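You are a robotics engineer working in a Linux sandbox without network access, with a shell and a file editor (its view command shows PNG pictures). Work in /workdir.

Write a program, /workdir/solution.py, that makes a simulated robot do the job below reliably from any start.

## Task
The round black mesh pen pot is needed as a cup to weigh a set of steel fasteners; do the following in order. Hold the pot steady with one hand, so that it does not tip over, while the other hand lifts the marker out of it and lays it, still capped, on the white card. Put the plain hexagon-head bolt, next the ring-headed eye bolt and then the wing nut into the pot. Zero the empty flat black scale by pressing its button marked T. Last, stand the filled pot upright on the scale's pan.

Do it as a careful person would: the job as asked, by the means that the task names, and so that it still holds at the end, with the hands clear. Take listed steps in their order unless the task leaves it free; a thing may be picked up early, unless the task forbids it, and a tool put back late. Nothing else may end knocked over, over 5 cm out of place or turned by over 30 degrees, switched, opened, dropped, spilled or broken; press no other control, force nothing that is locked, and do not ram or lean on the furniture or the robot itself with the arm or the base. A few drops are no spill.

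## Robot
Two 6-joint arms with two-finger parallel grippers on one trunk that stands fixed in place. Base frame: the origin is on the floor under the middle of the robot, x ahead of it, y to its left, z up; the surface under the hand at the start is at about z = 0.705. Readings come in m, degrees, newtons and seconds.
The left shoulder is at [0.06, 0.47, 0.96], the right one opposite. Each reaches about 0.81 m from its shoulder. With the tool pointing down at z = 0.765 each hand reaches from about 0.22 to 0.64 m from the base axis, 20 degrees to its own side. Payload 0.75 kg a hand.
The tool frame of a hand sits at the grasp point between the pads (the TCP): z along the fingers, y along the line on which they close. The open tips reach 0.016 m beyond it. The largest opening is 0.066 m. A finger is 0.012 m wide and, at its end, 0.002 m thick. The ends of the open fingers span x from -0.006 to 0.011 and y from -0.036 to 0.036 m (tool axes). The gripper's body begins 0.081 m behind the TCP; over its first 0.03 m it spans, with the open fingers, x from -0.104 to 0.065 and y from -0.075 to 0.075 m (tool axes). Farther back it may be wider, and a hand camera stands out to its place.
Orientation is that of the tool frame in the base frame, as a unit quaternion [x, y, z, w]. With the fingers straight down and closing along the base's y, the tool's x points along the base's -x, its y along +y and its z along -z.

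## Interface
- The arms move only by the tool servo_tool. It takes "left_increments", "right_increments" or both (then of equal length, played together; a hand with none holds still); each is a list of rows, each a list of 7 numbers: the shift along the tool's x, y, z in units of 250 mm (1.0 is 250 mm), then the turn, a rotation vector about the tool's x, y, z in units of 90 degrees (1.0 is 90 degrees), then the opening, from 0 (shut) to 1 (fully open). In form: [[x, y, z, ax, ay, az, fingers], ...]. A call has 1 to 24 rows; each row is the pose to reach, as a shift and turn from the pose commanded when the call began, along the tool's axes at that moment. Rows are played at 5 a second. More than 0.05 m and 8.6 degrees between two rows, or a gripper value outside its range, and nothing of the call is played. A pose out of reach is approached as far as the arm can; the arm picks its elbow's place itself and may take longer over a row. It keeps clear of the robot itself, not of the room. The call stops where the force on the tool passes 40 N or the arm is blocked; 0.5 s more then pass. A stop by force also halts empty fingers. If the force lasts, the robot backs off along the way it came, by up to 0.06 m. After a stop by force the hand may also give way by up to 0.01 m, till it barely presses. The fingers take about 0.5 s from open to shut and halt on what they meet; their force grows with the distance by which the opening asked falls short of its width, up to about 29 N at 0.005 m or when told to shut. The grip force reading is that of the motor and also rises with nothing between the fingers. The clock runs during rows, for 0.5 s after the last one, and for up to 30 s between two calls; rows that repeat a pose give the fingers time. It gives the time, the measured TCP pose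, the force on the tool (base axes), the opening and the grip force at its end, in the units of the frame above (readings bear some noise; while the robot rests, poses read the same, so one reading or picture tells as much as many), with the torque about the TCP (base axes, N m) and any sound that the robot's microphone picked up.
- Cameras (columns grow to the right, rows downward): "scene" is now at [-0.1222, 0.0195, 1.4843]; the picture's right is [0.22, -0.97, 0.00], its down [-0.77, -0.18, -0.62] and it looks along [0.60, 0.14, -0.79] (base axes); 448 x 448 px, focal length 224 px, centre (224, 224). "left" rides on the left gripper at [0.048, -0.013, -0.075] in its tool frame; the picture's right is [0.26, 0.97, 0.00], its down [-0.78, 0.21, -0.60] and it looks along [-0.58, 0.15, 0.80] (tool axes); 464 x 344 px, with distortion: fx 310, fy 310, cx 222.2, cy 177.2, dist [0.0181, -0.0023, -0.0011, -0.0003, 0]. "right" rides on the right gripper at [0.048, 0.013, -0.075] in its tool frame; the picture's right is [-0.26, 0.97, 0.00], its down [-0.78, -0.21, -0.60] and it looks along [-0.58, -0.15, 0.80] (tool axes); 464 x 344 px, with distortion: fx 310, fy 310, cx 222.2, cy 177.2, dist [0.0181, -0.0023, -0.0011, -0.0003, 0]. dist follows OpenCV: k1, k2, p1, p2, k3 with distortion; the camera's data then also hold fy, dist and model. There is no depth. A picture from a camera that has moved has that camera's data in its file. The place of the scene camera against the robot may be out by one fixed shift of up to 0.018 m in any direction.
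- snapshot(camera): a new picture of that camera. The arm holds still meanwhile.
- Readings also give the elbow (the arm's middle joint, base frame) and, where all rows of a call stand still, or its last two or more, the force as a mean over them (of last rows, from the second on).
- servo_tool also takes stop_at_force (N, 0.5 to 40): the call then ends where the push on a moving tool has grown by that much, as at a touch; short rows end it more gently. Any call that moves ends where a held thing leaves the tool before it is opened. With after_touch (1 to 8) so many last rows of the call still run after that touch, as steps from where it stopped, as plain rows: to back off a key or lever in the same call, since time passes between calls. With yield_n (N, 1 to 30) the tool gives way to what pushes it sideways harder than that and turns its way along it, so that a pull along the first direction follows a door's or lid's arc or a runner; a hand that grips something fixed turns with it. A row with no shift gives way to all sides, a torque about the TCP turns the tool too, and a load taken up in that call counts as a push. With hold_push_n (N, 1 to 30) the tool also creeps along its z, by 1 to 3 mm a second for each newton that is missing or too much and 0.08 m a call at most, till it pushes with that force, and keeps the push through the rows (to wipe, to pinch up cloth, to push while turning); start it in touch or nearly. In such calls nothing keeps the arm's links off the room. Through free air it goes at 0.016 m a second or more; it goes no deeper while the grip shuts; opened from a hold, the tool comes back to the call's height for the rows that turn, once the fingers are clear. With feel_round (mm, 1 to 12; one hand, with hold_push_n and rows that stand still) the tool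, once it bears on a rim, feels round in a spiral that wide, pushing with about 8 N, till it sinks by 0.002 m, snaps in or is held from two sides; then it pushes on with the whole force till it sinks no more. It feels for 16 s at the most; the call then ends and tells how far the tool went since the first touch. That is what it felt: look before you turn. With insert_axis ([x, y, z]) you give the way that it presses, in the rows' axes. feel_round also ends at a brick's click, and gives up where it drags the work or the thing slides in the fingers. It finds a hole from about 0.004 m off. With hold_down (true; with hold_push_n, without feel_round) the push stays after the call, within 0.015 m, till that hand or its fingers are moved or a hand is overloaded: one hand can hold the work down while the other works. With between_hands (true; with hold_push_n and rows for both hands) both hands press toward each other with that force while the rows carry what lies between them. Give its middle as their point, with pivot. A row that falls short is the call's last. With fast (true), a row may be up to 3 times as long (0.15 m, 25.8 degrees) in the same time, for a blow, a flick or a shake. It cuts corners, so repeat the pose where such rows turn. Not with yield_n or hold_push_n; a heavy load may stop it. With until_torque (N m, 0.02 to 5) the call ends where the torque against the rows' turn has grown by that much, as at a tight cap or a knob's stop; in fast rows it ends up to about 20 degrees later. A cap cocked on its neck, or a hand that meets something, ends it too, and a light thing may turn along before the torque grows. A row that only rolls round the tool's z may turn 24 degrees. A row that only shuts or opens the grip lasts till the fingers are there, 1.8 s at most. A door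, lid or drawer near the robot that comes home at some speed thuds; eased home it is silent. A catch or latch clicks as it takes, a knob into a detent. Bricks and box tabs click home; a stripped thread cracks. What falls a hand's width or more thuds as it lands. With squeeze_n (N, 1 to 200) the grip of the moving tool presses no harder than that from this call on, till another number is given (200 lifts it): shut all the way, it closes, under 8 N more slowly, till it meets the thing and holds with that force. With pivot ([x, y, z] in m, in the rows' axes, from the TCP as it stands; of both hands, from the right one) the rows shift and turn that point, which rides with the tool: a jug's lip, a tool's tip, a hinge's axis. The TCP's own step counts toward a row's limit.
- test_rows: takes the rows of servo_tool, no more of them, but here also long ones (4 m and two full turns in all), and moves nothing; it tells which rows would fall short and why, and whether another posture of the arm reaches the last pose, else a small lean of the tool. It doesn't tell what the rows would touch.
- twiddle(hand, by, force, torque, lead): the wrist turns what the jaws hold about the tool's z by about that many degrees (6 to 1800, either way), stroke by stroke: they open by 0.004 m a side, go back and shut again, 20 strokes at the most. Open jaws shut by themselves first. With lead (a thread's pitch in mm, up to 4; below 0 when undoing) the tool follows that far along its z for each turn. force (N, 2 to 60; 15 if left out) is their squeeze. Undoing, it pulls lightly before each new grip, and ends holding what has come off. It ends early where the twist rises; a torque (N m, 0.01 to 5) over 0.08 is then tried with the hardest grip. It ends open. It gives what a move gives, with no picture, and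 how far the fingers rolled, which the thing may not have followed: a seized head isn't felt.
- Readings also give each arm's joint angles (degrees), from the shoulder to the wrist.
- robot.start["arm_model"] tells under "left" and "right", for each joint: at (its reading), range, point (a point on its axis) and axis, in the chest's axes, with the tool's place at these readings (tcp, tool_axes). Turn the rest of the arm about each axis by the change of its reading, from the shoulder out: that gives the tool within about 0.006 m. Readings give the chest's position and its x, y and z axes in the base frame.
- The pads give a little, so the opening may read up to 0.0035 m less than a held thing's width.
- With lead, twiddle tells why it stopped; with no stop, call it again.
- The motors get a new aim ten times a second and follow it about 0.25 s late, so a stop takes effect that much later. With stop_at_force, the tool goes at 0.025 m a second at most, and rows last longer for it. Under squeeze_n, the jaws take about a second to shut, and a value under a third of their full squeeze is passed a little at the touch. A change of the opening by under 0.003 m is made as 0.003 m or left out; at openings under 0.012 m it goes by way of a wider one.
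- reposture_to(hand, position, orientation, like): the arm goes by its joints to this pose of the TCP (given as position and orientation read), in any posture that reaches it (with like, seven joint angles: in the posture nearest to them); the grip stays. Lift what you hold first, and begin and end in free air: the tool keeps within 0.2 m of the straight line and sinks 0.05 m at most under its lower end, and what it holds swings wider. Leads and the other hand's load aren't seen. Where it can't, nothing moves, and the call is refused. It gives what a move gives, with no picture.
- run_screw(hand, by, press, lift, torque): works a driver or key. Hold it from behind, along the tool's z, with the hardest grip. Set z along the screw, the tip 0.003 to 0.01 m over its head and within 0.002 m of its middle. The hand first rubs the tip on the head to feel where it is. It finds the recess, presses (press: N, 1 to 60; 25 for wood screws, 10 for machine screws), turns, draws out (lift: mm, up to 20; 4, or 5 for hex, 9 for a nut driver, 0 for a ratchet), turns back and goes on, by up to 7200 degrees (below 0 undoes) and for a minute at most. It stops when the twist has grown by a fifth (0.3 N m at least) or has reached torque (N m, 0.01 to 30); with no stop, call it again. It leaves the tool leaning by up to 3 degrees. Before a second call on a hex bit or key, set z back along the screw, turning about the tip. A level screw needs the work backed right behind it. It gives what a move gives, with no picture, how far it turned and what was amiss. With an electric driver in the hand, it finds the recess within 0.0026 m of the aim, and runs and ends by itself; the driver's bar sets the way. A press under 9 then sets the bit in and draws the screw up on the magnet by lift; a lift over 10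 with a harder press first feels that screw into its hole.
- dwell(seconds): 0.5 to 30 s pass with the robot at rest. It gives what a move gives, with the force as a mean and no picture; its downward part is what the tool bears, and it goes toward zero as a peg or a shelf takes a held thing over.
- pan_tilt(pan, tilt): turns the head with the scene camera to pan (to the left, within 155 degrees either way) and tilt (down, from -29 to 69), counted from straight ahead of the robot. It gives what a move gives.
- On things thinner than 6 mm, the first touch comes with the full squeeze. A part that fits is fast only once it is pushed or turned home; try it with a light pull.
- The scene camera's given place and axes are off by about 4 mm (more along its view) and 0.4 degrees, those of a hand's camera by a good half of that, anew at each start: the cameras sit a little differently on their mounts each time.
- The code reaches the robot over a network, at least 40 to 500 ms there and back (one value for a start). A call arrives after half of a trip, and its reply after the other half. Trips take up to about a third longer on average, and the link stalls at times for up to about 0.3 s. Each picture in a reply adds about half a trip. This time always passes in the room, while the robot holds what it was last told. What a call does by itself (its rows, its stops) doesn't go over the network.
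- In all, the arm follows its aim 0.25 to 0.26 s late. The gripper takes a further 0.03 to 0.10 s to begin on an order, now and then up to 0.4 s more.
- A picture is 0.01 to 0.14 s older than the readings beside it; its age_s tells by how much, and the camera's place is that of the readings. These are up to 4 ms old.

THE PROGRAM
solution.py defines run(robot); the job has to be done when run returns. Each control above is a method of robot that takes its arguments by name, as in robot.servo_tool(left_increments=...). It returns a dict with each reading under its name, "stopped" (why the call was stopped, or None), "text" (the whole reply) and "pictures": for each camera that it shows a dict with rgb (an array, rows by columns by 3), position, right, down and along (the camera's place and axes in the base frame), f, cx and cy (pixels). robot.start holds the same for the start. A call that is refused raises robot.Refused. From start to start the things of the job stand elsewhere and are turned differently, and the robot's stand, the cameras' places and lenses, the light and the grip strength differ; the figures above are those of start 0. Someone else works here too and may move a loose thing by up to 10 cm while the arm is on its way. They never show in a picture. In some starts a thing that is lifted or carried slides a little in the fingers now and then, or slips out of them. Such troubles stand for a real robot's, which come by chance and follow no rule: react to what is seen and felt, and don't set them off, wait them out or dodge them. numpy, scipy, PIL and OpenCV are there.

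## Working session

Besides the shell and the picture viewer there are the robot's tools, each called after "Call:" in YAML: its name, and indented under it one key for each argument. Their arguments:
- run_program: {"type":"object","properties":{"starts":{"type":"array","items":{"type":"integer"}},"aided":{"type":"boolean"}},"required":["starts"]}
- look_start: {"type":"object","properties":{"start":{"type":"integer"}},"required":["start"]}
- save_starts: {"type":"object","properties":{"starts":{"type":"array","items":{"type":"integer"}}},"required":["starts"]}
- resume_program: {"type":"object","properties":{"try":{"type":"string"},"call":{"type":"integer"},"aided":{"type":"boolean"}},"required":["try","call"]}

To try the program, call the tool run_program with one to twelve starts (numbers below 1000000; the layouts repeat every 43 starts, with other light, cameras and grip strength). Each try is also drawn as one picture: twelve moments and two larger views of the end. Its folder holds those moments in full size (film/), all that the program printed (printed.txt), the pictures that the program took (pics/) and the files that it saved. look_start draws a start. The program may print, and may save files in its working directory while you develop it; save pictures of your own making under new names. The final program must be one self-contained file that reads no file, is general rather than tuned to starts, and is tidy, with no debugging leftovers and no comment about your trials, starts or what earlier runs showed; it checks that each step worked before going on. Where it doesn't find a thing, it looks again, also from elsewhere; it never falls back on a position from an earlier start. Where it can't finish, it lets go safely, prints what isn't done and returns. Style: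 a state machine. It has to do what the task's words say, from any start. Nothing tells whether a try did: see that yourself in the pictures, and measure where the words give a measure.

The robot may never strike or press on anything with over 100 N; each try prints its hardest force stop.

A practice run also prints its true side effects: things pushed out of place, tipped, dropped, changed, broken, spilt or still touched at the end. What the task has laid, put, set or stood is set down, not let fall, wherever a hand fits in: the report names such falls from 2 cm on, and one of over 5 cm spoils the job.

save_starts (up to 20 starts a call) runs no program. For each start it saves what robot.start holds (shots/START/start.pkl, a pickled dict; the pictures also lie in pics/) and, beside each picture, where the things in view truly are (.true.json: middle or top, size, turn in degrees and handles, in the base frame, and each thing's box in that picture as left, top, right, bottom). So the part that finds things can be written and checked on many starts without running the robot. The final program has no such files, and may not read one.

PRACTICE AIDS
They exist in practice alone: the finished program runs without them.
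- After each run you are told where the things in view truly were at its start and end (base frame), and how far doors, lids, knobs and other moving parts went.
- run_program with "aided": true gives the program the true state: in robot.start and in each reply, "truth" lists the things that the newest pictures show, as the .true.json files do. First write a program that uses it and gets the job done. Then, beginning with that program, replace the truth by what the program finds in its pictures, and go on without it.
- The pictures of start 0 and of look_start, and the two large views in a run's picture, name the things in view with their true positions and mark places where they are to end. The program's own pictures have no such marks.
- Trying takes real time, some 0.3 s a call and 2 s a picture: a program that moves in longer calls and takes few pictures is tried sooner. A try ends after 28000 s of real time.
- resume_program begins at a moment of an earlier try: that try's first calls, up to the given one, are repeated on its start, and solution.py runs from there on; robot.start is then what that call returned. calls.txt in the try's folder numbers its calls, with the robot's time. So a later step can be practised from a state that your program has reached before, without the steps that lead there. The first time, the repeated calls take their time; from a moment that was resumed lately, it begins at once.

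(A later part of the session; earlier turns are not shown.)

```bash
cd /workdir; cat parts/p1_geometry.py
```

```text
"""Weigh three steel fasteners in a mesh pen pot, with two soft arms and their cameras.

The program is a state machine (see Job). It first calibrates each arm and its camera against the
things on the table, then looks again before every grip and checks every step by sight or by feel.
Lengths are in metres, angles in radians, places in the base frame.
"""
import itertools

import cv2
import numpy as np
from scipy.ndimage import map_coordinates
from scipy.optimize import least_squares
from scipy.spatial.transform import Rotation

DEG = np.pi / 180
UP = np.array([0.0, 0.0, 1.0])
SIDES = ("left", "right")

# ---------------------------------------------------------------------------------------------
# Sizes of the things and of the robot
# ---------------------------------------------------------------------------------------------

TABLE = 0.705
POT_RADIUS, POT_INSIDE, POT_HEIGHT, POT_FLOOR = 0.040, 0.036, 0.098, 0.003
SCALE_HALF, SCALE_HEIGHT = (0.110, 0.085), 0.018   # the scale's x runs from its display to its back
DISPLAY_AT, DISPLAY_HALF = (-0.086, 0.0), (0.013, 0.031)
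BUTTON_AT, BUTTON_HEIGHT = (-0.086, -0.055), 0.021
PAN_AT = (0.018, 0.0)
CARD_HALF, CARD_HEIGHT = (0.0635, 0.038), 0.002
MARKER_LENGTH, MARKER_RADIUS, CAP_LENGTH = 0.136, 0.009, 0.045

SHOULDER = {"left": np.array([0.06, 0.47, 0.96]), "right": np.array([0.06, -0.47, 0.96])}
JOINT_SIGN = {"left": np.array([-1, 1, 1, -1, 1, -1]), "right": np.ones(6)}
UPPER_ARM, UPPER_BEND, FOREARM, HAND = 0.30584, 0.19579, 0.3, 0.1997
JOINT_LOW = np.array([-60, -60, 27, -160, 14, -165]) * DEG    # clear of the stops, of the
JOINT_HIGH = np.array([120, 66, 165, 160, 121, 165]) * DEG    # straight elbow and straight wrist
DECK_FRONT, DECK_TOP = 0.185, 0.835
FULL_OPENING, TIP = 0.066, 0.016

# A shut finger, section by section along the tool's z: z, x from, x to, y from, y to.
FINGER = np.array([[0.016, -0.002, 0.0085, 0.000, 0.003],
                   [0.004, -0.006, 0.011, 0.001, 0.008],
                   [-0.008, -0.010, 0.013, 0.002, 0.013],
                   [-0.020, -0.015, 0.0155, 0.003, 0.018],
                   [-0.032, -0.020, 0.018, 0.004, 0.022],
                   [-0.048, -0.027, 0.023, 0.005, 0.027],
                   [-0.060, -0.034, 0.034, 0.005, 0.029],
                   [-0.079, -0.036, 0.036, 0.005, 0.029]])
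FINGER_END = np.array([0.003, 0.0, TIP])
# Edges of a fully open finger that stand out in its own camera's picture: from, to, toward the free side.
FINGER_EDGES = np.array([[(-0.0025, 0.0334, 0.0131), (-0.0131, 0.0362, -0.0164), (-1, -1, 0)],
                         [(0.0062, 0.0331, 0.0160), (0.0004, 0.0331, 0.0160), (0, -1, 0)],
                         [(0.0087, 0.0372, 0.0131), (0.0124, 0.0452, -0.0056), (1, 0, 1)]])
# The gripper's body as boxes in the tool frame: rail, upper mount, camera, wrist.
BODY = np.array([[[-0.040, -0.078, -0.135], [0.040, 0.078, -0.079]],
                 [[-0.106, -0.030, -0.150], [-0.040, 0.030, -0.079]],
                 [[0.030, -0.028, -0.098], [0.066, 0.028, -0.068]],
                 [[-0.045, -0.035, -0.225], [0.035, 0.035, -0.135]]])
LINK_RADIUS = 0.04
CAMERA_AT = {"left": np.array([0.048, -0.013, -0.075]), "right": np.array([0.048, 0.013, -0.075])}


# ---------------------------------------------------------------------------------------------
# Geometry; the functions take single values or whole arrays of candidates
# ---------------------------------------------------------------------------------------------

def unit(v):
    v = np.asarray(v, float)
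    return v / np.maximum(np.linalg.norm(v, axis=-1, keepdims=True), 1e-12)


def dot(a, b):
    return (a * b).sum(-1)


def heading(angle):
    return np.stack([np.cos(angle), np.sin(angle), np.zeros_like(angle, float)], -1)


def turn(axis, angle):
    """Rotation matrices about the x (0), y (1) or z (2) axis."""
    angle = np.asarray(angle, float)
    i, j = (axis + 1) % 3, (axis + 2) % 3
    R = np.zeros(angle.shape + (3, 3))
    R[..., axis, axis] = 1
    R[..., i, i] = R[..., j, j] = np.cos(angle)
    R[..., j, i] = np.sin(angle)
    R[..., i, j] = -np.sin(angle)
    return R


def spin(vector):
    return Rotation.from_rotvec(vector).as_matrix()


def spin_of(R):
    return Rotation.from_matrix(R).as_rotvec()


def flip(R):
    return np.swapaxes(R, -1, -2)


def apply(R, v):
    return np.einsum("...ij,...j->...i", R, v)


def place(p, R, points):
    """Points given in the frames (p, R), in the base frame."""
    return points @ flip(R) + np.asarray(p)[..., None, :]


def tool_frame(z, y):
    """Tool axes with the fingers along z, closing as nearly along y as that allows."""
    z = unit(z)
    y = unit(y - z * dot(y, z)[..., None])
    return np.stack([np.cross(y, z), y, z], -1)


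def choices(*values):
    """Every combination of the values, as one array for each of them."""
    return [a.ravel() for a in np.meshgrid(*values, indexing="ij")]


def arm_points(side, q):
    """Elbow, wrist, TCP and tool axes at the joint angles q."""
    q = np.moveaxis(np.asarray(q, float), -1, 0)
    waist = turn(2, q[0])
    elbow = SHOULDER[side] + UPPER_ARM * (waist @ turn(1, q[1] + UPPER_BEND))[..., 2]
    forearm = waist @ turn(1, q[1] + q[2])
    wrist = elbow + FOREARM * forearm[..., 2]
    R = forearm @ turn(2, q[3]) @ turn(1, q[4]) @ turn(2, q[5])
    return elbow, wrist, wrist + HAND * R[..., 2], R


def forward(side, q):
    return arm_points(side, q)[2:]


def inverse(side, p, R):
    """Joint angles for a tool pose, with the elbow up; out of reach they stretch toward it."""
    w = p - HAND * R[..., 2] - SHOULDER[side]
    bend = np.arccos(np.clip((dot(w, w) - UPPER_ARM ** 2 - FOREARM ** 2) / (2 * UPPER_ARM * FOREARM), -1, 1))
    waist = np.arctan2(w[..., 1], w[..., 0])
    upper = (np.arctan2(np.hypot(w[..., 0], w[..., 1]), w[..., 2])
             - np.arctan2(FOREARM * np.sin(bend), UPPER_ARM + FOREARM * np.cos(bend)))
    M = flip(turn(2, waist) @ turn(1, upper + bend)) @ R
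    return np.stack([waist, upper - UPPER_BEND, bend + UPPER_BEND, np.arctan2(M[..., 1, 2], M[..., 0, 2]),
                     np.arccos(np.clip(M[..., 2, 2], -1, 1)), np.arctan2(M[..., 2, 1], -M[..., 2, 0])], -1)


def joint_margin(q):
    return np.minimum(q - JOINT_LOW, JOINT_HIGH - q).min(-1)


def finger_corners(opening):
    """Corners of both fingers' sections in the tool frame: finger, section, corner, xyz."""
    return np.array([[[(x, sign * (y + opening / 2), s[0]) for x in s[1:3] for y in s[3:5]] for s in FINGER]
                     for sign in (-1, 1)])


def box_surface(low, high, spacing):
    axes = [np.linspace(a, b, int(np.ceil((b - a) / spacing)) + 1) for a, b in zip(low, high)]
    points = np.stack(choices(*axes), -1)
    return points[(np.isclose(points, low) | np.isclose(points, high)).any(1)]


BODY_POINTS = np.vstack([box_surface(low, high, 0.03) for low, high in BODY])


def hand_points(opening):
    return np.vstack([finger_corners(opening).reshape(-1, 3), BODY_POINTS])


# Obstacles are functions that give the distance from points to their surface.

def box(p, R, low, high):
    middle, half = (np.add(low, high)) / 2, np.subtract(high, low) / 2

    def distance(points):
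        d = np.abs((points - p) @ R - middle) - half
        return np.linalg.norm(np.maximum(d, 0), axis=-1) + np.minimum(d.max(-1), 0)
    return distance


def capsule(a, b, radius):
    def distance(points):
        along = np.clip((points - a) @ (b - a) / ((b - a) @ (b - a)), 0, 1)
        return np.linalg.norm(points - a - along[..., None] * (b - a), axis=-1) - radius
    return distance


def tube(foot, inner, outer, height):
    def distance(points):
        r = np.linalg.norm(points[..., :2] - foot[:2], axis=-1)
        aside, above = np.maximum(r - outer, inner - r), points[..., 2] - foot[2] - height
        return np.hypot(np.maximum(aside, 0), np.maximum(above, 0)) + np.minimum(np.maximum(aside, above), 0)
    return distance


def table_top(points):
    return points[..., 2] - TABLE


DECK = box(np.zeros(3), np.eye(3), (-0.3, -0.62, 0.7), (DECK_FRONT, 0.62, DECK_TOP))


def arm_obstacles(side, q, opening):
    elbow, wrist, p, R = arm_points(side, q)
    corners = finger_corners(opening)
    fingers = [corners[:, i:j + 1].reshape(-1, 3) for i, j in ((0, 2), (2, 4), (4, 7))]
    return ([box(p, R, low, high) for low, high in BODY] + [box(p, R, f.min(0), f.max(0)) for f in fingers]
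            + [capsule(SHOULDER[side], elbow, LINK_RADIUS), capsule(elbow, wrist, LINK_RADIUS)])


def gap(points, obstacles):
    """The least distance between each set of points and the obstacles."""
    return np.min([obstacle(points).min(-1) for obstacle in obstacles], axis=0)


def arm_gap(side, q, points, obstacles):
    """The least distance between the obstacles and the forearm with the given points of the hand."""
    elbow, wrist, p, R = arm_points(side, q)
    forearm = elbow[..., None, :] + np.linspace(0, 1, 7)[:, None] * (wrist - elbow)[..., None, :]
    return np.minimum(gap(place(p, R, points), obstacles), gap(forearm, obstacles) - LINK_RADIUS)


def shortfall(value, wanted):
    """A cost that is 0 where the value is as large as wanted and 1 where it is 0."""
    return np.maximum(1 - value / wanted, 0) ** 2
```

```bash
cd /workdir; cat parts/p2_views.py
```

```text
# ---------------------------------------------------------------------------------------------
# Pictures
# ---------------------------------------------------------------------------------------------

class Camera:
    """What has been learnt of the errors in a camera's given place.

    A hand's camera is off by the offsets of its arm's joints and by a shift and a turn on its
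    mount. The scene camera has only the latter.
    """

    def __init__(self, name):
        self.name = name
        self.errors = np.zeros(12)
        self.calibrated = False
        on_hand = name in SIDES
        self.spread = np.repeat([2.5 * DEG, 0.0025, 0.3 * DEG] if on_hand else [1, 0.012, 0.5 * DEG], [6, 3, 3])


class View:
    """A picture with its camera's place. Pixels that show the robot itself are marked blind."""

    def __init__(self, camera, picture, arms):
        self.camera = camera
        self.rgb = np.asarray(picture["rgb"])
        self.size = np.array(self.rgb.shape[1::-1])
        self.focal = np.array([picture["f"], picture.get("fy", picture["f"])], float)
        self.centre = np.array([picture["cx"], picture["cy"]], float)
        self.dist = np.asarray(picture.get("dist", np.zeros(5)), float)
        axes = np.array([picture["right"], picture["down"], picture["along"]], float).T
        self.given = np.asarray(picture["position"], float), Rotation.from_matrix(axes).as_matrix()
        own = arms.get(camera.name)
        if own:
            p, R = own.read_pose()
            self.q, self.opening = inverse(own.side, p, R), own.width
            self.mount = (self.given[0] - p) @ R, R.T @ self.given[1]
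        self.blind = self._robot_mask(arms)
        grey = self.rgb.astype(np.float32).mean(2)
        level = np.percentile(grey[~self.blind] if (~self.blind).sum() > 100 else grey, 75)
        self.shade = np.sqrt(grey / max(level, 40.0)).astype(np.float32)
        smooth = cv2.GaussianBlur(self.shade, (0, 0), 0.8)
        self.slope = [cv2.Sobel(smooth, -1, *order) / 8 for order in ((1, 0), (0, 1))]

    def pose(self, errors=None):
        """The camera's true place and axes, by the given errors or by those learnt so far."""
        e = self.camera.errors if errors is None else errors
        if self.camera.name not in SIDES:
            return self.given[0] + e[6:9], self.given[1] @ spin(e[9:])
        p, R = forward(self.camera.name, self.q + e[:6])
        return p + R @ (self.mount[0] + e[6:9]), R @ self.mount[1] @ spin(e[9:])

    def project(self, points, pose=None):
        p, R = pose or self.pose()
        local = (points - p) @ R
        depth = np.maximum(local[..., 2], 1e-4)
        x, y = local[..., 0] / depth, local[..., 1] / depth
        k1, k2, p1, p2 = self.dist[:4]
        r2 = np.minimum(x * x + y * y, 3.0)
        gain = 1 + k1 * r2 + k2 * r2 * r2
        return self.centre + self.focal * np.stack([x * gain + 2 * p1 * x * y + p2 * (r2 + 2 * x * x),
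                                                    y * gain + 2 * p2 * x * y + p1 * (r2 + 2 * y * y)], -1)

    def pixel_size(self, point):
        p, R = self.pose()
        return max((point - p) @ R[:, 2], 0.02) / self.focal[0]

    def clear(self, pixels):
        """Which pixels lie in the picture and off the robot."""
        inside = ((pixels >= 1) & (pixels <= self.size - 2)).all(-1)
        i = np.round(np.clip(pixels, 0, self.size - 1)).astype(int)
        return inside & ~self.blind[i[..., 1], i[..., 0]]

    def sees(self, points):
        return self.clear(self.project(points))

    def plan(self, image, grid, z):
        """The image as seen from above on the level z, and where it is valid."""
        pixels = np.clip(self.project(grid.points(z)), -9, 999).astype(np.float32)
        top = cv2.remap(image, pixels[..., 0], pixels[..., 1], cv2.INTER_LINEAR, borderMode=cv2.BORDER_REPLICATE)
        return top, self.clear(pixels)

    def _robot_mask(self, arms):
        mask = np.zeros(self.rgb.shape[:2], np.uint8)
        p, R = self.pose()
        solids = [box_surface((0.0, -0.62, DECK_TOP - 0.02), (DECK_FRONT, 0.62, DECK_TOP), 0.05)]
        for arm in arms.values():
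            elbow, wrist, tcp, axes = arm_points(arm.side, arm.q)
            for finger in finger_corners(arm.width):
                solids += [place(tcp, axes, finger[i:i + 2].reshape(-1, 3)) for i in range(len(FINGER) - 1)]
            if arm.side != self.camera.name:
                ball = box_surface([-0.03] * 3, [0.03] * 3, 0.06)
                solids += [place(tcp, axes, box_surface(low, high, 0.2)) for low, high in BODY]
                solids += [np.vstack([a + ball, b + ball]) for a, b in ((SHOULDER[arm.side], elbow), (elbow, wrist))]
        for solid in solids:
            local = (solid - p) @ R
            local = local[local[:, 2] > 0.002]
            if len(local) > 2:
                pixels = np.clip(self.centre + self.focal * local[:, :2] / local[:, 2:], -5000, 5000)
                cv2.fillConvexPoly(mask, cv2.convexHull(np.round(pixels).astype(np.int32)), 1)
        border = 3 if self.camera.name not in SIDES else 7 if self.camera.calibrated else 18
        return cv2.dilate(mask, cv2.getStructuringElement(cv2.MORPH_ELLIPSE, (2 * border + 1,) * 2)) > 0


class Grid:
    """Square cells over a part of the table; rows run along x and columns along y."""

    def __init__(self, low, high, cell):
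        self.low, self.cell = np.asarray(low, float)[:2], cell
        self.shape = tuple(np.ceil((np.asarray(high)[:2] - self.low) / cell).astype(int) + 1)

    @classmethod
    def around(cls, point, half, cell):
        return cls(point[:2] - half, point[:2] + half, cell)

    def points(self, z):
        x, y = np.meshgrid(*[self.low[k] + self.cell * np.arange(self.shape[k]) for k in (0, 1)], indexing="ij")
        return np.stack([x, y, np.full_like(x, z)], -1)

    def at(self, index):
        return self.low + self.cell * np.asarray(index, float)


WORK_AREA = (0.16, -0.50), (0.78, 0.50)


def sample(image, pixels):
    return map_coordinates(image, [pixels[..., 1], pixels[..., 0]], order=1, mode="nearest")


def find_edges(view, points, tangents, bright, reach, pose=None, image=None):
    """Look across each model edge for the steepest rise in brightness toward its bright side.

    Gives which edges were in sight, which were found, the pixels found and the directions across.
    """
    pixels = view.project(points, pose)
    along = view.project(points + 1e-3 * tangents, pose) - pixels
    across = unit(along[:, ::-1] * (1, -1))
    across *= np.where(dot(view.project(points + 1e-3 * bright, pose) - pixels, across) < 0, -1, 1)[:, None]
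    steps = np.arange(-reach, reach + 0.1, 0.25)
    track = pixels[:, None] + steps[:, None] * across[:, None]
    slope = view.slope if image is None else image
    rise = sample(slope[0], track) * across[:, :1] + sample(slope[1], track) * across[:, 1:]
    best = rise.argmax(1)
    seen = view.clear(track[:, ::4]).all(1) if image is None else np.ones(len(points), bool)
    found = seen & (rise.max(1) > 0.008) & (best > 0) & (best < len(steps) - 1)
    return seen, found, pixels + steps[best][:, None] * across, across


# ---------------------------------------------------------------------------------------------
# The scale, the card and the pot, found by their outlines
# ---------------------------------------------------------------------------------------------

class Thing:
    """Where a thing stands: the middle of its foot and its turn about the vertical."""

    def __init__(self, name, xy, yaw, score=1.0):
        self.name, self.p, self.yaw, self.score = name, np.array([xy[0], xy[1], TABLE]), float(yaw), score

    @property
    def axes(self):
        return turn(2, self.yaw)

    def point(self, x, y, z=0.0):
        return self.p + self.axes @ (x, y, z)

    def shift_from(self, other):
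        return np.linalg.norm(self.p - other.p)


def rectangle(middle, half, z, corner, spacing):
    """Points along the straight sides of a rectangle, with their outward normals."""
    points, normals = [], []
    for axis, sign in itertools.product((0, 1), (-1, 1)):
        span = half[1 - axis] - corner
        for t in np.linspace(-span, span, int(2 * span / spacing) + 1):
            normal = sign * np.eye(3)[axis]
            points.append(np.array([*middle, z]) + normal * half[axis] + t * np.eye(3)[1 - axis])
            normals.append(normal)
    return np.array(points), np.array(normals)


def ring(radius, z, count=48):
    normals = heading(np.linspace(0, 2 * np.pi, count, endpoint=False))
    return radius * normals + z * UP, normals


def outline(points, normals, brighter, facing):
    """One level outline. brighter: 1 outside, -1 inside. facing: 1 or -1 if it shows only on the
    side toward or away from the camera, 0 if all round."""
    return {"points": points, "normals": normals, "brighter": brighter, "facing": facing}


OUTLINES = {
    "scale": [outline(*rectangle((0, 0), SCALE_HALF, SCALE_HEIGHT, 0.022, 0.007), 1, -1),
              outline(*rectangle(DISPLAY_AT, DISPLAY_HALF, SCALE_HEIGHT, 0.003, 0.004), -1, 0)],
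    "card": [outline(*rectangle((0, 0), CARD_HALF, CARD_HEIGHT, 0.004, 0.006), -1, 0)],
    "pot": [outline(*ring(POT_RADIUS, POT_HEIGHT), 1, -1), outline(*ring(POT_RADIUS, 0.0), 1, 1)],
}
SEARCH_TURNS = {"scale": np.arange(0, 360, 4) * DEG, "card": np.arange(0, 180, 4) * DEG, "pot": [0.0]}


def outline_guesses(view, name, near=None, count=3):
    """The best few places for a thing, by how the picture's edges agree with its outlines."""
    cell = 0.003
    grid = Grid(np.subtract(WORK_AREA[0], 0.1), np.add(WORK_AREA[1], 0.1), cell) if near is None \
        else Grid.around(near, 0.27 if name == "scale" else 0.2, cell)
    blur = cv2.GaussianBlur(view.shade, (0, 0), 0.5 if view.camera.name not in SIDES else 1.2)
    fields = []
    for part in OUTLINES[name]:
        top, valid = view.plan(blur, grid, TABLE + part["points"][0, 2])
        top = cv2.GaussianBlur(top, (0, 0), 0.8)
        slope = cv2.Sobel(top, -1, 0, 1) / 8 + 1j * cv2.Sobel(top, -1, 1, 0) / 8
        weak = 0.006 if name == "card" else 0.03
        fields.append(np.fft.fft2(slope / (np.abs(slope) + weak) * valid))
    best, best_yaw = np.full(grid.shape, -np.inf), np.zeros(grid.shape)
    for yaw in SEARCH_TURNS[name]:
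        score = 0
        for part, field in zip(OUTLINES[name], fields):
            cells = np.round(place(np.zeros(3), turn(2, yaw), part["points"])[:, :2] / cell).astype(int)
            normals = part["normals"] @ turn(2, yaw).T * part["brighter"] / len(cells)
            kernel = np.zeros(grid.shape, np.complex64)
            np.add.at(kernel, (cells[:, 0], cells[:, 1]), normals[:, 0] + 1j * normals[:, 1])
            agreement = np.fft.ifft2(field * np.conj(np.fft.fft2(kernel))).real.astype(np.float32)
            if name == "pot" and not view.camera.calibrated:
                agreement = cv2.dilate(agreement, np.ones((3, 3), np.uint8))
            score = score + agreement / len(fields)
        best_yaw[score > best] = yaw
        best = np.maximum(best, score)
    guesses = []
    for _ in range(count):
        i = np.unravel_index(best.argmax(), grid.shape)
        guesses.append(Thing(name, grid.at(i), best_yaw[i], best[i]))
        best[max(i[0] - 8, 0):i[0] + 9, max(i[1] - 8, 0):i[1] + 9] = -np.inf
    return guesses


class Sighting:
    """A thing's outlines fitted to the edges of one picture."""

    def __init__(self, view, guess):
        self.view = view
        parts = OUTLINES[guess.name]
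        points, normals = (np.vstack([part[key] for part in parts]) for key in ("points", "normals"))
        counts = [len(part["points"]) for part in parts]
        brighter, facing = (np.repeat([part[key] for part in parts], counts) for key in ("brighter", "facing"))
        eye = view.pose()
        toward = dot(unit(eye[0] - place(guess.p, guess.axes, points)), normals @ guess.axes.T)
        shown = (facing == 0) | (facing * toward > 0.02)
        # Before calibration the thing may seem to float or lean, so the fit leaves that free.
        loose = not view.camera.calibrated and view.camera.name in SIDES
        spread = np.array([1, 1, 0.012, 0.05, 0.05, 1] if loose else [1, 1, 0.0005, 0.003, 0.003, 1])
        x = np.zeros(6)

        def posed(x):
            return guess.p + x[:3], spin(x[3:]) @ guess.axes

        def misses(x):
            return dot(view.project(place(*posed(x), points[found]), eye) - pixels[found], across[found])

        rough = 0.005 / view.pixel_size(guess.p)
        for reach in (rough + 3 + 2 * loose, rough / 2 + 2.5, 2.5):
            p, R = posed(x)
            seen, found, pixels, across = find_edges(view, place(p, R, points), np.cross(UP, normals) @ R.T,
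                                                     normals @ R.T * brighter[:, None], round(reach), eye)
            seen, found = seen & shown, found & shown
            x = least_squares(lambda x: np.r_[misses(x), x / spread], x, loss="cauchy", x_scale=0.01, max_nfev=25).x
        found[found] = np.abs(misses(x)) < max(1.2, 0.0008 / view.pixel_size(guess.p))
        self.points, self.pixels, self.across = points[found], pixels[found], across[found]
        self.thing = Thing(guess.name, guess.p + x[:3], guess.yaw + x[5], guess.score)
        splits = np.cumsum(counts)[:-1]
        self.shares = [f.sum() / max(s.sum(), 6) for f, s in zip(np.split(found, splits), np.split(seen, splits))]
        spans = normals[found, :2]
        self.firmness = np.linalg.eigvalsh(spans.T @ spans)[0] if found.any() else 0.0
```

```bash
cd /workdir; cat parts/p6_motion.py; cat dev/off.py dev/t1.py
```

```text
# ---------------------------------------------------------------------------------------------
# Moving
# ---------------------------------------------------------------------------------------------

class Setback(Exception):
    """A step did not work; the state machine decides how to go on."""


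class Arm:
    """One arm, moved in true coordinates: readings are corrected by the learnt joint offsets.

    The soft joints rest off their command. That difference (the lead) is kept through a move and
    trimmed by the readings afterwards.
    """

    def __init__(self, body, side):
        self.body, self.side = body, side
        self.camera = Camera(side)
        self.command = self.read_pose()
        self.order = self.width        # the opening that was last asked for
        self.load = np.zeros((0, 3))   # points of a held thing, in the tool frame
        self.droop = 0.0               # how much further the shoulder gives under a load

    def reading(self, name):
        return self.body.readings[f"{self.side}_{name}"]

    def read_pose(self):
        return np.array(self.reading("position")), Rotation.from_quat(self.reading("orientation")).as_matrix()

    @property
    def width(self):
        return float(self.reading("width"))

    @property
    def offsets(self):
        return self.camera.errors[:6]

    @property
    def q(self):
        return inverse(self.side, *self.read_pose()) + self.offsets

    @property
    def pose(self):
        return forward(self.side, self.q)

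    @property
    def lead(self):
        return inverse(self.side, *self.command) + self.offsets - self.q

    def points(self):
        return np.vstack([hand_points(max(self.width, self.order)), self.load])

    def obstacles(self):
        return arm_obstacles(self.side, self.q, self.width)

    def play(self, path, speed, rest=1, **options):
        """Command the joint angles of a path, in rows of at most `speed` metres. False if stopped."""
        corners = [inverse(self.side, *self.command)] + [q - self.offsets for q in path]
        fine = np.vstack([np.linspace(a, b, 2 + int(np.abs(b - a).max() / (0.25 * DEG)))[1:]
                          for a, b in zip(corners, corners[1:])])
        fine[:, 2] = np.maximum(fine[:, 2], UPPER_BEND + 8 * DEG)
        p, R = forward(self.side, np.vstack([corners[0], fine]))
        effort = np.cumsum(np.maximum(np.linalg.norm(np.diff(p, axis=0), axis=1) / speed,
                                      Rotation.from_matrix(flip(R[:-1]) @ R[1:]).magnitude() / (7.5 * DEG)))
        marks = np.linspace(0, effort[-1], int(effort[-1]) + 2)[1:]
        rows = list(np.minimum(np.searchsorted(effort, marks), len(effort) - 1) + 1) + [-1] * rest
        while rows:
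            batch, rows = rows[:24], rows[24:]
            p0, R0 = self.command
            increments = [[*map(float, (p[i] - p0) @ R0 / 0.25), *map(float, spin_of(R0.T @ R[i]) / (90 * DEG)),
                           float(np.clip(self.order / FULL_OPENING, 0, 1))] for i in batch]
            reply = self.body.call("servo_tool", **{f"{self.side}_increments": increments}, **options)
            self.command = p[batch[-1]], R[batch[-1]]
            if reply["stopped"] or f"{self.side} hand out of reach" in reply["text"]:
                self.command = self.read_pose()
                return False
        return True

    def lead_toward(self, q):
        """The lead for a move to q: the shoulder starts only once its slack is taken up."""
        lead, change = self.lead, q[1] - self.q[1]
        if change > 0.1 * DEG:
            lead[1] = max(lead[1], 0.1 * DEG - self.droop)
        elif change < -0.1 * DEG:
            lead[1] = min(lead[1], -0.9 * DEG - self.droop)
        return lead

    def swing(self, path, speed=0.035):
        """Move by the joints through the given postures."""
        path = [q - (0, 0.4 * DEG + self.droop, 0, 0, 0, 0) for q in path]
        return self.play(path, speed, rest=2)

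    def slide(self, p, R=None, speed=0.015, within=0.004, tries=4, **options):
        """Move in a straight line, then trim until the hand is within that distance. False if stopped."""
        p0, R0 = self.pose
        R = R0 if R is None else R
        t = np.linspace(0, 1, 9)[1:, None]
        path = inverse(self.side, p0 + t * (p - p0), R0 @ spin(t * spin_of(R0.T @ R)))
        goal = path[-1]
        if np.abs(np.diff(np.vstack([self.q, path]), axis=0)).max() > 40 * DEG:
            raise Setback(f"the {self.side} wrist cannot follow a straight line here")
        if not self.play(path + self.lead_toward(goal), speed, rest=2, **options):
            return False
        for _ in range(tries):
            if np.linalg.norm(self.pose[0] - p) < within:
                break
            if not self.play([self.q + 0.8 * (goal - self.q) + self.lead_toward(goal)], speed, rest=2, **options):
                return False
        return True

    def set_fingers(self, opening, **options):
        self.order = float(np.clip(opening, 0, FULL_OPENING))
        self.play([inverse(self.side, *self.command) + self.offsets], 0.01, rest=3, **options)


class Body:
    """The robot with its latest readings."""

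    def __init__(self, robot):
        self.robot = robot
        self.readings = dict(robot.start)
        self.sounds = []
        self.arms = {side: Arm(self, side) for side in SIDES}
        self.cameras = {"scene": Camera("scene"), **{side: arm.camera for side, arm in self.arms.items()}}

    def call(self, control, **arguments):
        reply = getattr(self.robot, control)(**arguments)
        self.readings.update(reply)
        self.sounds += [line for line in reply["text"].splitlines() if line.startswith("heard")]
        return reply

    def look(self, name):
        return View(self.cameras[name], self.call("snapshot", camera=name)["pictures"][name], self.arms)

    def other(self, arm):
        return self.arms[SIDES[1 - SIDES.index(arm.side)]]

"""offline helpers: load the parts as a module, rebuild Views from logs"""
import glob,pickle,types,sys,numpy as np,cv2,json
np.set_printoptions(precision=3,suppress=True,linewidth=200)
S=types.ModuleType('S')
import linecache
for f in sorted(glob.glob('/workdir/parts/p*.py')):exec(compile(open(f).read(),f,'exec'),S.__dict__)
class FakeRobot:
    def __init__(s,start):s.start=start
def start_views(n):
    d=pickle.load(open(f'/workdir/shots/{n}/start.pkl','rb'));b=S.Body(FakeRobot(d));T={}
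    for c in['scene','left','right']:
        for t in json.load(open(f'/workdir/shots/{n}/pics/000_{c}.true.json'))['things']:T.setdefault(t['name'],t)
    return b,{c:S.View(b.cameras[c],d['pictures'][c],b.arms) for c in b.cameras},T
NAMES={'scale':'parts scale','card':'test card','pot':'pen pot','bolt':'bolt','eye bolt':'eye bolt','wing nut':'wing nut'}
def tyaw(name,t):return np.radians(t['yaw']+(90 if name=='scale' else 0))
from off import *
import time
for n in range(0,43):
    b,V,T=start_views(n);v=V['scene'];o=[]
    for name in('scale','card','pot'):
        t0=time.time();G=S.outline_guesses(v,name);t=T[NAMES[name]]
        e=[np.linalg.norm(g.p[:2]-t['centre'][:2]) for g in G];k=int(np.argmin(e));s=S.Sighting(v,G[k])
        dy=np.degrees(s.thing.yaw-tyaw(name,t));m=360 if name=='scale' else 180;dy=(dy+m/2)%m-m/2
        o.append(f"{name} k{k} {e[k]*1e3:3.0f}mm {dy*(name!='pot'):4.0f} {[round(float(g.score),2) for g in G[:2]]} {np.round(s.shares,1)}")
    print(n,' | '.join(o))
```

View /workdir/start0/pics/000_scene.png

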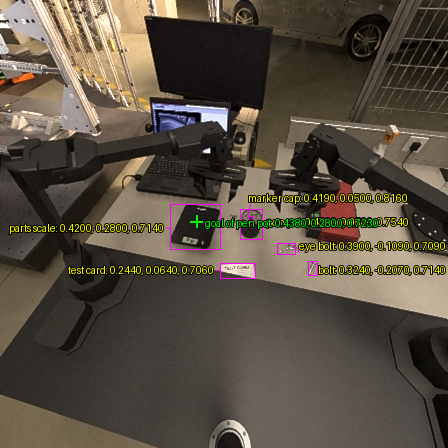

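```bash
cd /workdir; ls runs runs/007_start9 runs/007_start9/pics | head -120; cat dev/xlib.py; cat dev/sheet.py; cat shots/9/pics/000_scene.true.json
```

```text
runs:
002_start1
005_start0
006_start12
006_start9
007_start9

runs/007_start9:
calls.txt
film
film.png
log.pkl
pics
printed.txt
solution.py

runs/007_start9/pics:
000_left.json
000_left.png
000_right.json
000_right.png
000_scene.json
000_scene.png
004_left.json
004_left.png
012_left.json
012_left.png
016_right.json
016_right.png
019_right.json
019_right.png
023_right.json
023_right.png
025_scene.json
025_scene.png
027_right.json
027_right.png
028_scene.json
028_scene.png
035_right.json
035_right.png
038_right.json
038_right.png
041_right.json
041_right.png
043_right.json
043_right.png
055_right.json
055_right.png
058_right.json
058_right.png
062_right.json
062_right.png
071_right.json
071_right.png
076_right.json
076_right.png
081_right.json
081_right.png
085_right.json
085_right.png
089_right.json
089_right.png
097_right.json
097_right.png
102_right.json
102_right.png
110_right.json
110_right.png
117_right.json
117_right.png
121_right.json
121_right.png
126_right.json
126_right.png
130_right.json
130_right.png
136_left.json
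136_left.png
146_left.json
146_left.png
149_left.json
149_left.png
158_left.json
158_left.png
160_left.json
160_left.png
166_left.json
166_left.png
172_left.json
172_left.png
177_left.json
177_left.png
import numpy as np, pickle, cv2
from scipy.spatial.transform import Rotation as Rot
np.set_printoptions(precision=4,suppress=True,linewidth=200)
LOG=[]
SH={'left':np.array([0.06,0.47,0.96]),'right':np.array([0.06,-0.47,0.96])}
SG={'left':np.array([-1,1,1,-1,1,-1.]),'right':np.ones(6)}
L1=np.hypot(0.0595,0.3);A1=np.arctan2(0.0595,0.3);L2=0.3;L3=0.1997
LIM=np.radians([[-175,175],[-104,70],[2,178],[-175,175],[-105,126],[-175,175]])
def Rz(a):c,s=np.cos(a),np.sin(a);return np.array([[c,-s,0],[s,c,0],[0,0,1]])
def Ry(a):c,s=np.cos(a),np.sin(a);return np.array([[c,0,s],[0,1,0],[-s,0,c]])
def Rx(a):c,s=np.cos(a),np.sin(a);return np.array([[1,0,0],[0,c,-s],[0,s,c]])
def fk(h,q):
    R0=Rz(q[0]);e=SH[h]+R0@Ry(q[1]+A1)[:,2]*L1
    R1=R0@Ry(q[1]+q[2]);w=e+R1[:,2]*L2
    R=R1@Rz(q[3])@Ry(q[4])@Rz(q[5])
    return w+R[:,2]*L3,R
def ik(h,p,R):
    w=p-R[:,2]*L3-SH[h];d=np.linalg.norm(w)
    c=(d*d-L1*L1-L2*L2)/(2*L1*L2)
    if abs(c)>1:return None
    b=np.arccos(c);q0=np.arctan2(w[1],w[0])
    u=np.arctan2(np.hypot(w[0],w[1]),w[2])-np.arctan2(L2*np.sin(b),L1+L2*np.cos(b))
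    M=(Rz(q0)@Ry(u+b)).T@R
    return np.array([q0,u-A1,b+A1,np.arctan2(M[1,2],M[0,2]),np.arccos(np.clip(M[2,2],-1,1)),np.arctan2(M[2,1],-M[2,0])])
def frame(z,xhint):
    z=np.array(z,float);z/=np.linalg.norm(z)
    x=np.array(xhint,float);x-=z*(x@z);x/=np.linalg.norm(x)
    return np.array([x,np.cross(z,x),z]).T
def down(yaw,pitch=0,roll=0):
    return Rot.from_euler('z',yaw,degrees=True).as_matrix()@np.diag([-1.,1,-1])@Rot.from_euler('yx',[-pitch,roll],degrees=True).as_matrix()
class X:
    def __init__(s,robot):
        s.r=robot;s.last=robot.start
        s.cmd={h:s.meas(h) for h in('left','right')}
        s.g={h:s.last[h+'_width']/0.066 for h in s.cmd}
        LOG.append(('start',robot.start,None))
    def meas(s,h):
        return np.array(s.last[h+'_position']),Rot.from_quat(s.last[h+'_orientation']).as_matrix()
    def q(s,h):return np.radians(s.last[h+'_joint angles'])[[0,1,3,4,5,6]]*SG[h]
    def play(s,h,poses,g=None,hold=1,say=False,**kw):
        if g is not None:s.g[h]=g
        poses=list(poses)+[poses[-1]]*hold
        while poses:
            part,poses=poses[:24],poses[24:]
            p0,R0=s.cmd[h]
            rows=[[*map(float,R0.T@(p-p0)/0.25),*map(float,Rot.from_matrix(R0.T@R).as_rotvec()/(np.pi/2)),float(min(1,s.g[h]))] for p,R in part]
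            s.last=s.r.servo_tool(**{h+'_increments':rows},**kw);s.cmd[h]=part[-1]
            LOG.append(('go',s.last,dict(s.cmd)))
            odd=[l for l in s.last['text'].split('\n') if not l.startswith(('left_','right_','chest','head','clock','left joints','right joints'))]
            if odd:print('  !',odd)
            if s.last['stopped']:
                print('  STOP',s.last['stopped']);s.cmd[h]=s.meas(h);break
        if say:s.say(h)
        return s.last
    def say(s,h):
        p,R=s.meas(h);p0,R0=s.cmd[h]
        print(h,'at',p,'err',((p-p0)*1e3).round(1),np.degrees(Rot.from_matrix(R@R0.T).as_rotvec()).round(1),'F',s.last[h+'_ft_force'],'w',s.last[h+'_width'],s.last[h+'_gripper_force'],'t',s.last['clock'])
    def line(s,h,p,R,g=None,step=0.03,turn=7,**kw):
        p0,R0=s.cmd[h];p=np.array(p,float);w=Rot.from_matrix(R0.T@R).as_rotvec()
        n=max(1,int(np.ceil(np.linalg.norm(p-p0)/step)),int(np.ceil(np.degrees(np.linalg.norm(w))/turn)))
        return s.play(h,[(p0+(p-p0)*i/n,R0@Rot.from_rotvec(w*i/n).as_matrix()) for i in range(1,n+1)],g,**kw)
    def joint(s,h,q,g=None,step=0.035,turn=7,**kw):
        q0=ik(h,*s.cmd[h]);n=1
        while True:
            P=[fk(h,q0+(q-q0)*i/n) for i in range(n+1)]
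            if all(np.linalg.norm(a[0]-b[0])<step and np.degrees(Rot.from_matrix(a[1].T@b[1]).magnitude())<turn for a,b in zip(P,P[1:])):break
            n+=1
        return s.play(h,P[1:],g,**kw)
    def snap(s,c):
        r=s.r.snapshot(camera=c);LOG.append(('snap',r,dict(s.cmd)));s.truth={t['name']:t for t in r.get('truth',[])};return r
    def save(s):
        pickle.dump(LOG,open('log.pkl','wb'))
import cv2,sys,numpy as np,os,glob
out=sys.argv[1]; n=int(sys.argv[2]); g=float(sys.argv[3]); k=float(sys.argv[4]); fs=sys.argv[5:]
ims=[]
for f in fs:
    im=cv2.imread(f)
    im=((im/255.)**g*255).astype('uint8')
    if im.shape[:2]!=(344,464):
        s=min(344/im.shape[0],464/im.shape[1]); im=cv2.resize(im,None,fx=s,fy=s,interpolation=cv2.INTER_AREA)
        c=np.zeros((344,464,3),'uint8'); c[:im.shape[0],:im.shape[1]]=im; im=c
    if k!=1: im=cv2.resize(im,None,fx=k,fy=k,interpolation=cv2.INTER_CUBIC if k>1 else cv2.INTER_AREA)
    cv2.putText(im,os.path.basename(f)[:-4],(5,14),0,0.5,(0,255,255),1)
    ims.append(im)
while len(ims)%n: ims.append(ims[0]*0)
cv2.imwrite(out,np.vstack([np.hstack(ims[i:i+n]) for i in range(0,len(ims),n)]))
{"time_s": 0.0, "things": [{"name": "pen pot", "centre": [0.45, -0.05, 0.754], "size": [0.08, 0.08, 0.098], "yaw": -90.0, "tilt": 0, "foot_top_z": [0.705, 0.803], "box": [244, 230, 266, 259]}, {"name": "marker", "centre": [0.439, -0.05, 0.768], "size": [0.018, 0.018, 0.122], "yaw": -180.0, "tilt": 24, "foot_top_z": [0.709, 0.828]}, {"name": "test card", "centre": [0.273, 0.011, 0.706], "size": [0.127, 0.076, 0.002], "yaw": 85.0, "tilt": 0, "foot_top_z": [0.705, 0.707], "box": [219, 275, 254, 298]}, {"name": "bolt", "centre": [0.295, -0.119, 0.714], "size": [0.058, 0.02, 0.017], "yaw": 72.0, "tilt": 0, "foot_top_z": [0.705, 0.722], "box":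 [263, 281, 278, 289]}, {"name": "eye bolt", "centre": [0.399, -0.202, 0.709], "size": [0.085, 0.032, 0.008], "yaw": -25.0, "tilt": 0, "foot_top_z": [0.705, 0.713], "box": [283, 256, 293, 272]}, {"name": "wing nut", "centre": [0.537, -0.042, 0.715], "size": [0.038, 0.012, 0.019], "yaw": -93.0, "tilt": 0, "foot_top_z": [0.705, 0.724]}, {"name": "parts scale tare button", "centre": [0.334, 0.125, 0.724], "handles": [[0.334, 0.125, 0.726]], "moves": "slides", "axis": [0.0, 0.0, -1.0], "now": -0.0, "shut_open": [0.0, 0.002]}, {"name": "parts scale pan", "top": [0.438, 0.18, 0.723], "size": [0.146, 0.14], "yaw": -90.0}, {"name": "marker cap", "centre": [0.419, -0.05, 0.816], "size": [0.02, 0.018, 0.045], "yaw": -180.0, "tilt": 24, "foot_top_z": [0.791, 0.841]}, {"name": "parts scale", "centre": [0.42, 0.18, 0.714], "size": [0.17, 0.22, 0.018], "yaw": -90.0, "tilt": 0, "foot_top_z": [0.705, 0.723], "box": [176, 230, 222, 274]}, {"name": "scanner power key", "centre": [0.498, -0.311, 0.775], "handles": [[0.498, -0.311, 0.776]], "moves": "slides", "axis": [0.0, 0.0, -1.0], "now": -0.0, "shut_open": [0.0, 0.002]}, {"name": "scanner scan key", "centre": [0.538, -0.311, 0.775], "handles": [[0.538, -0.311, 0.776]], "moves": "slides", "axis": [0.0, 0.0, -1.0], "now": -0.0, "shut_open": [0.0, 0.002]}]}
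```

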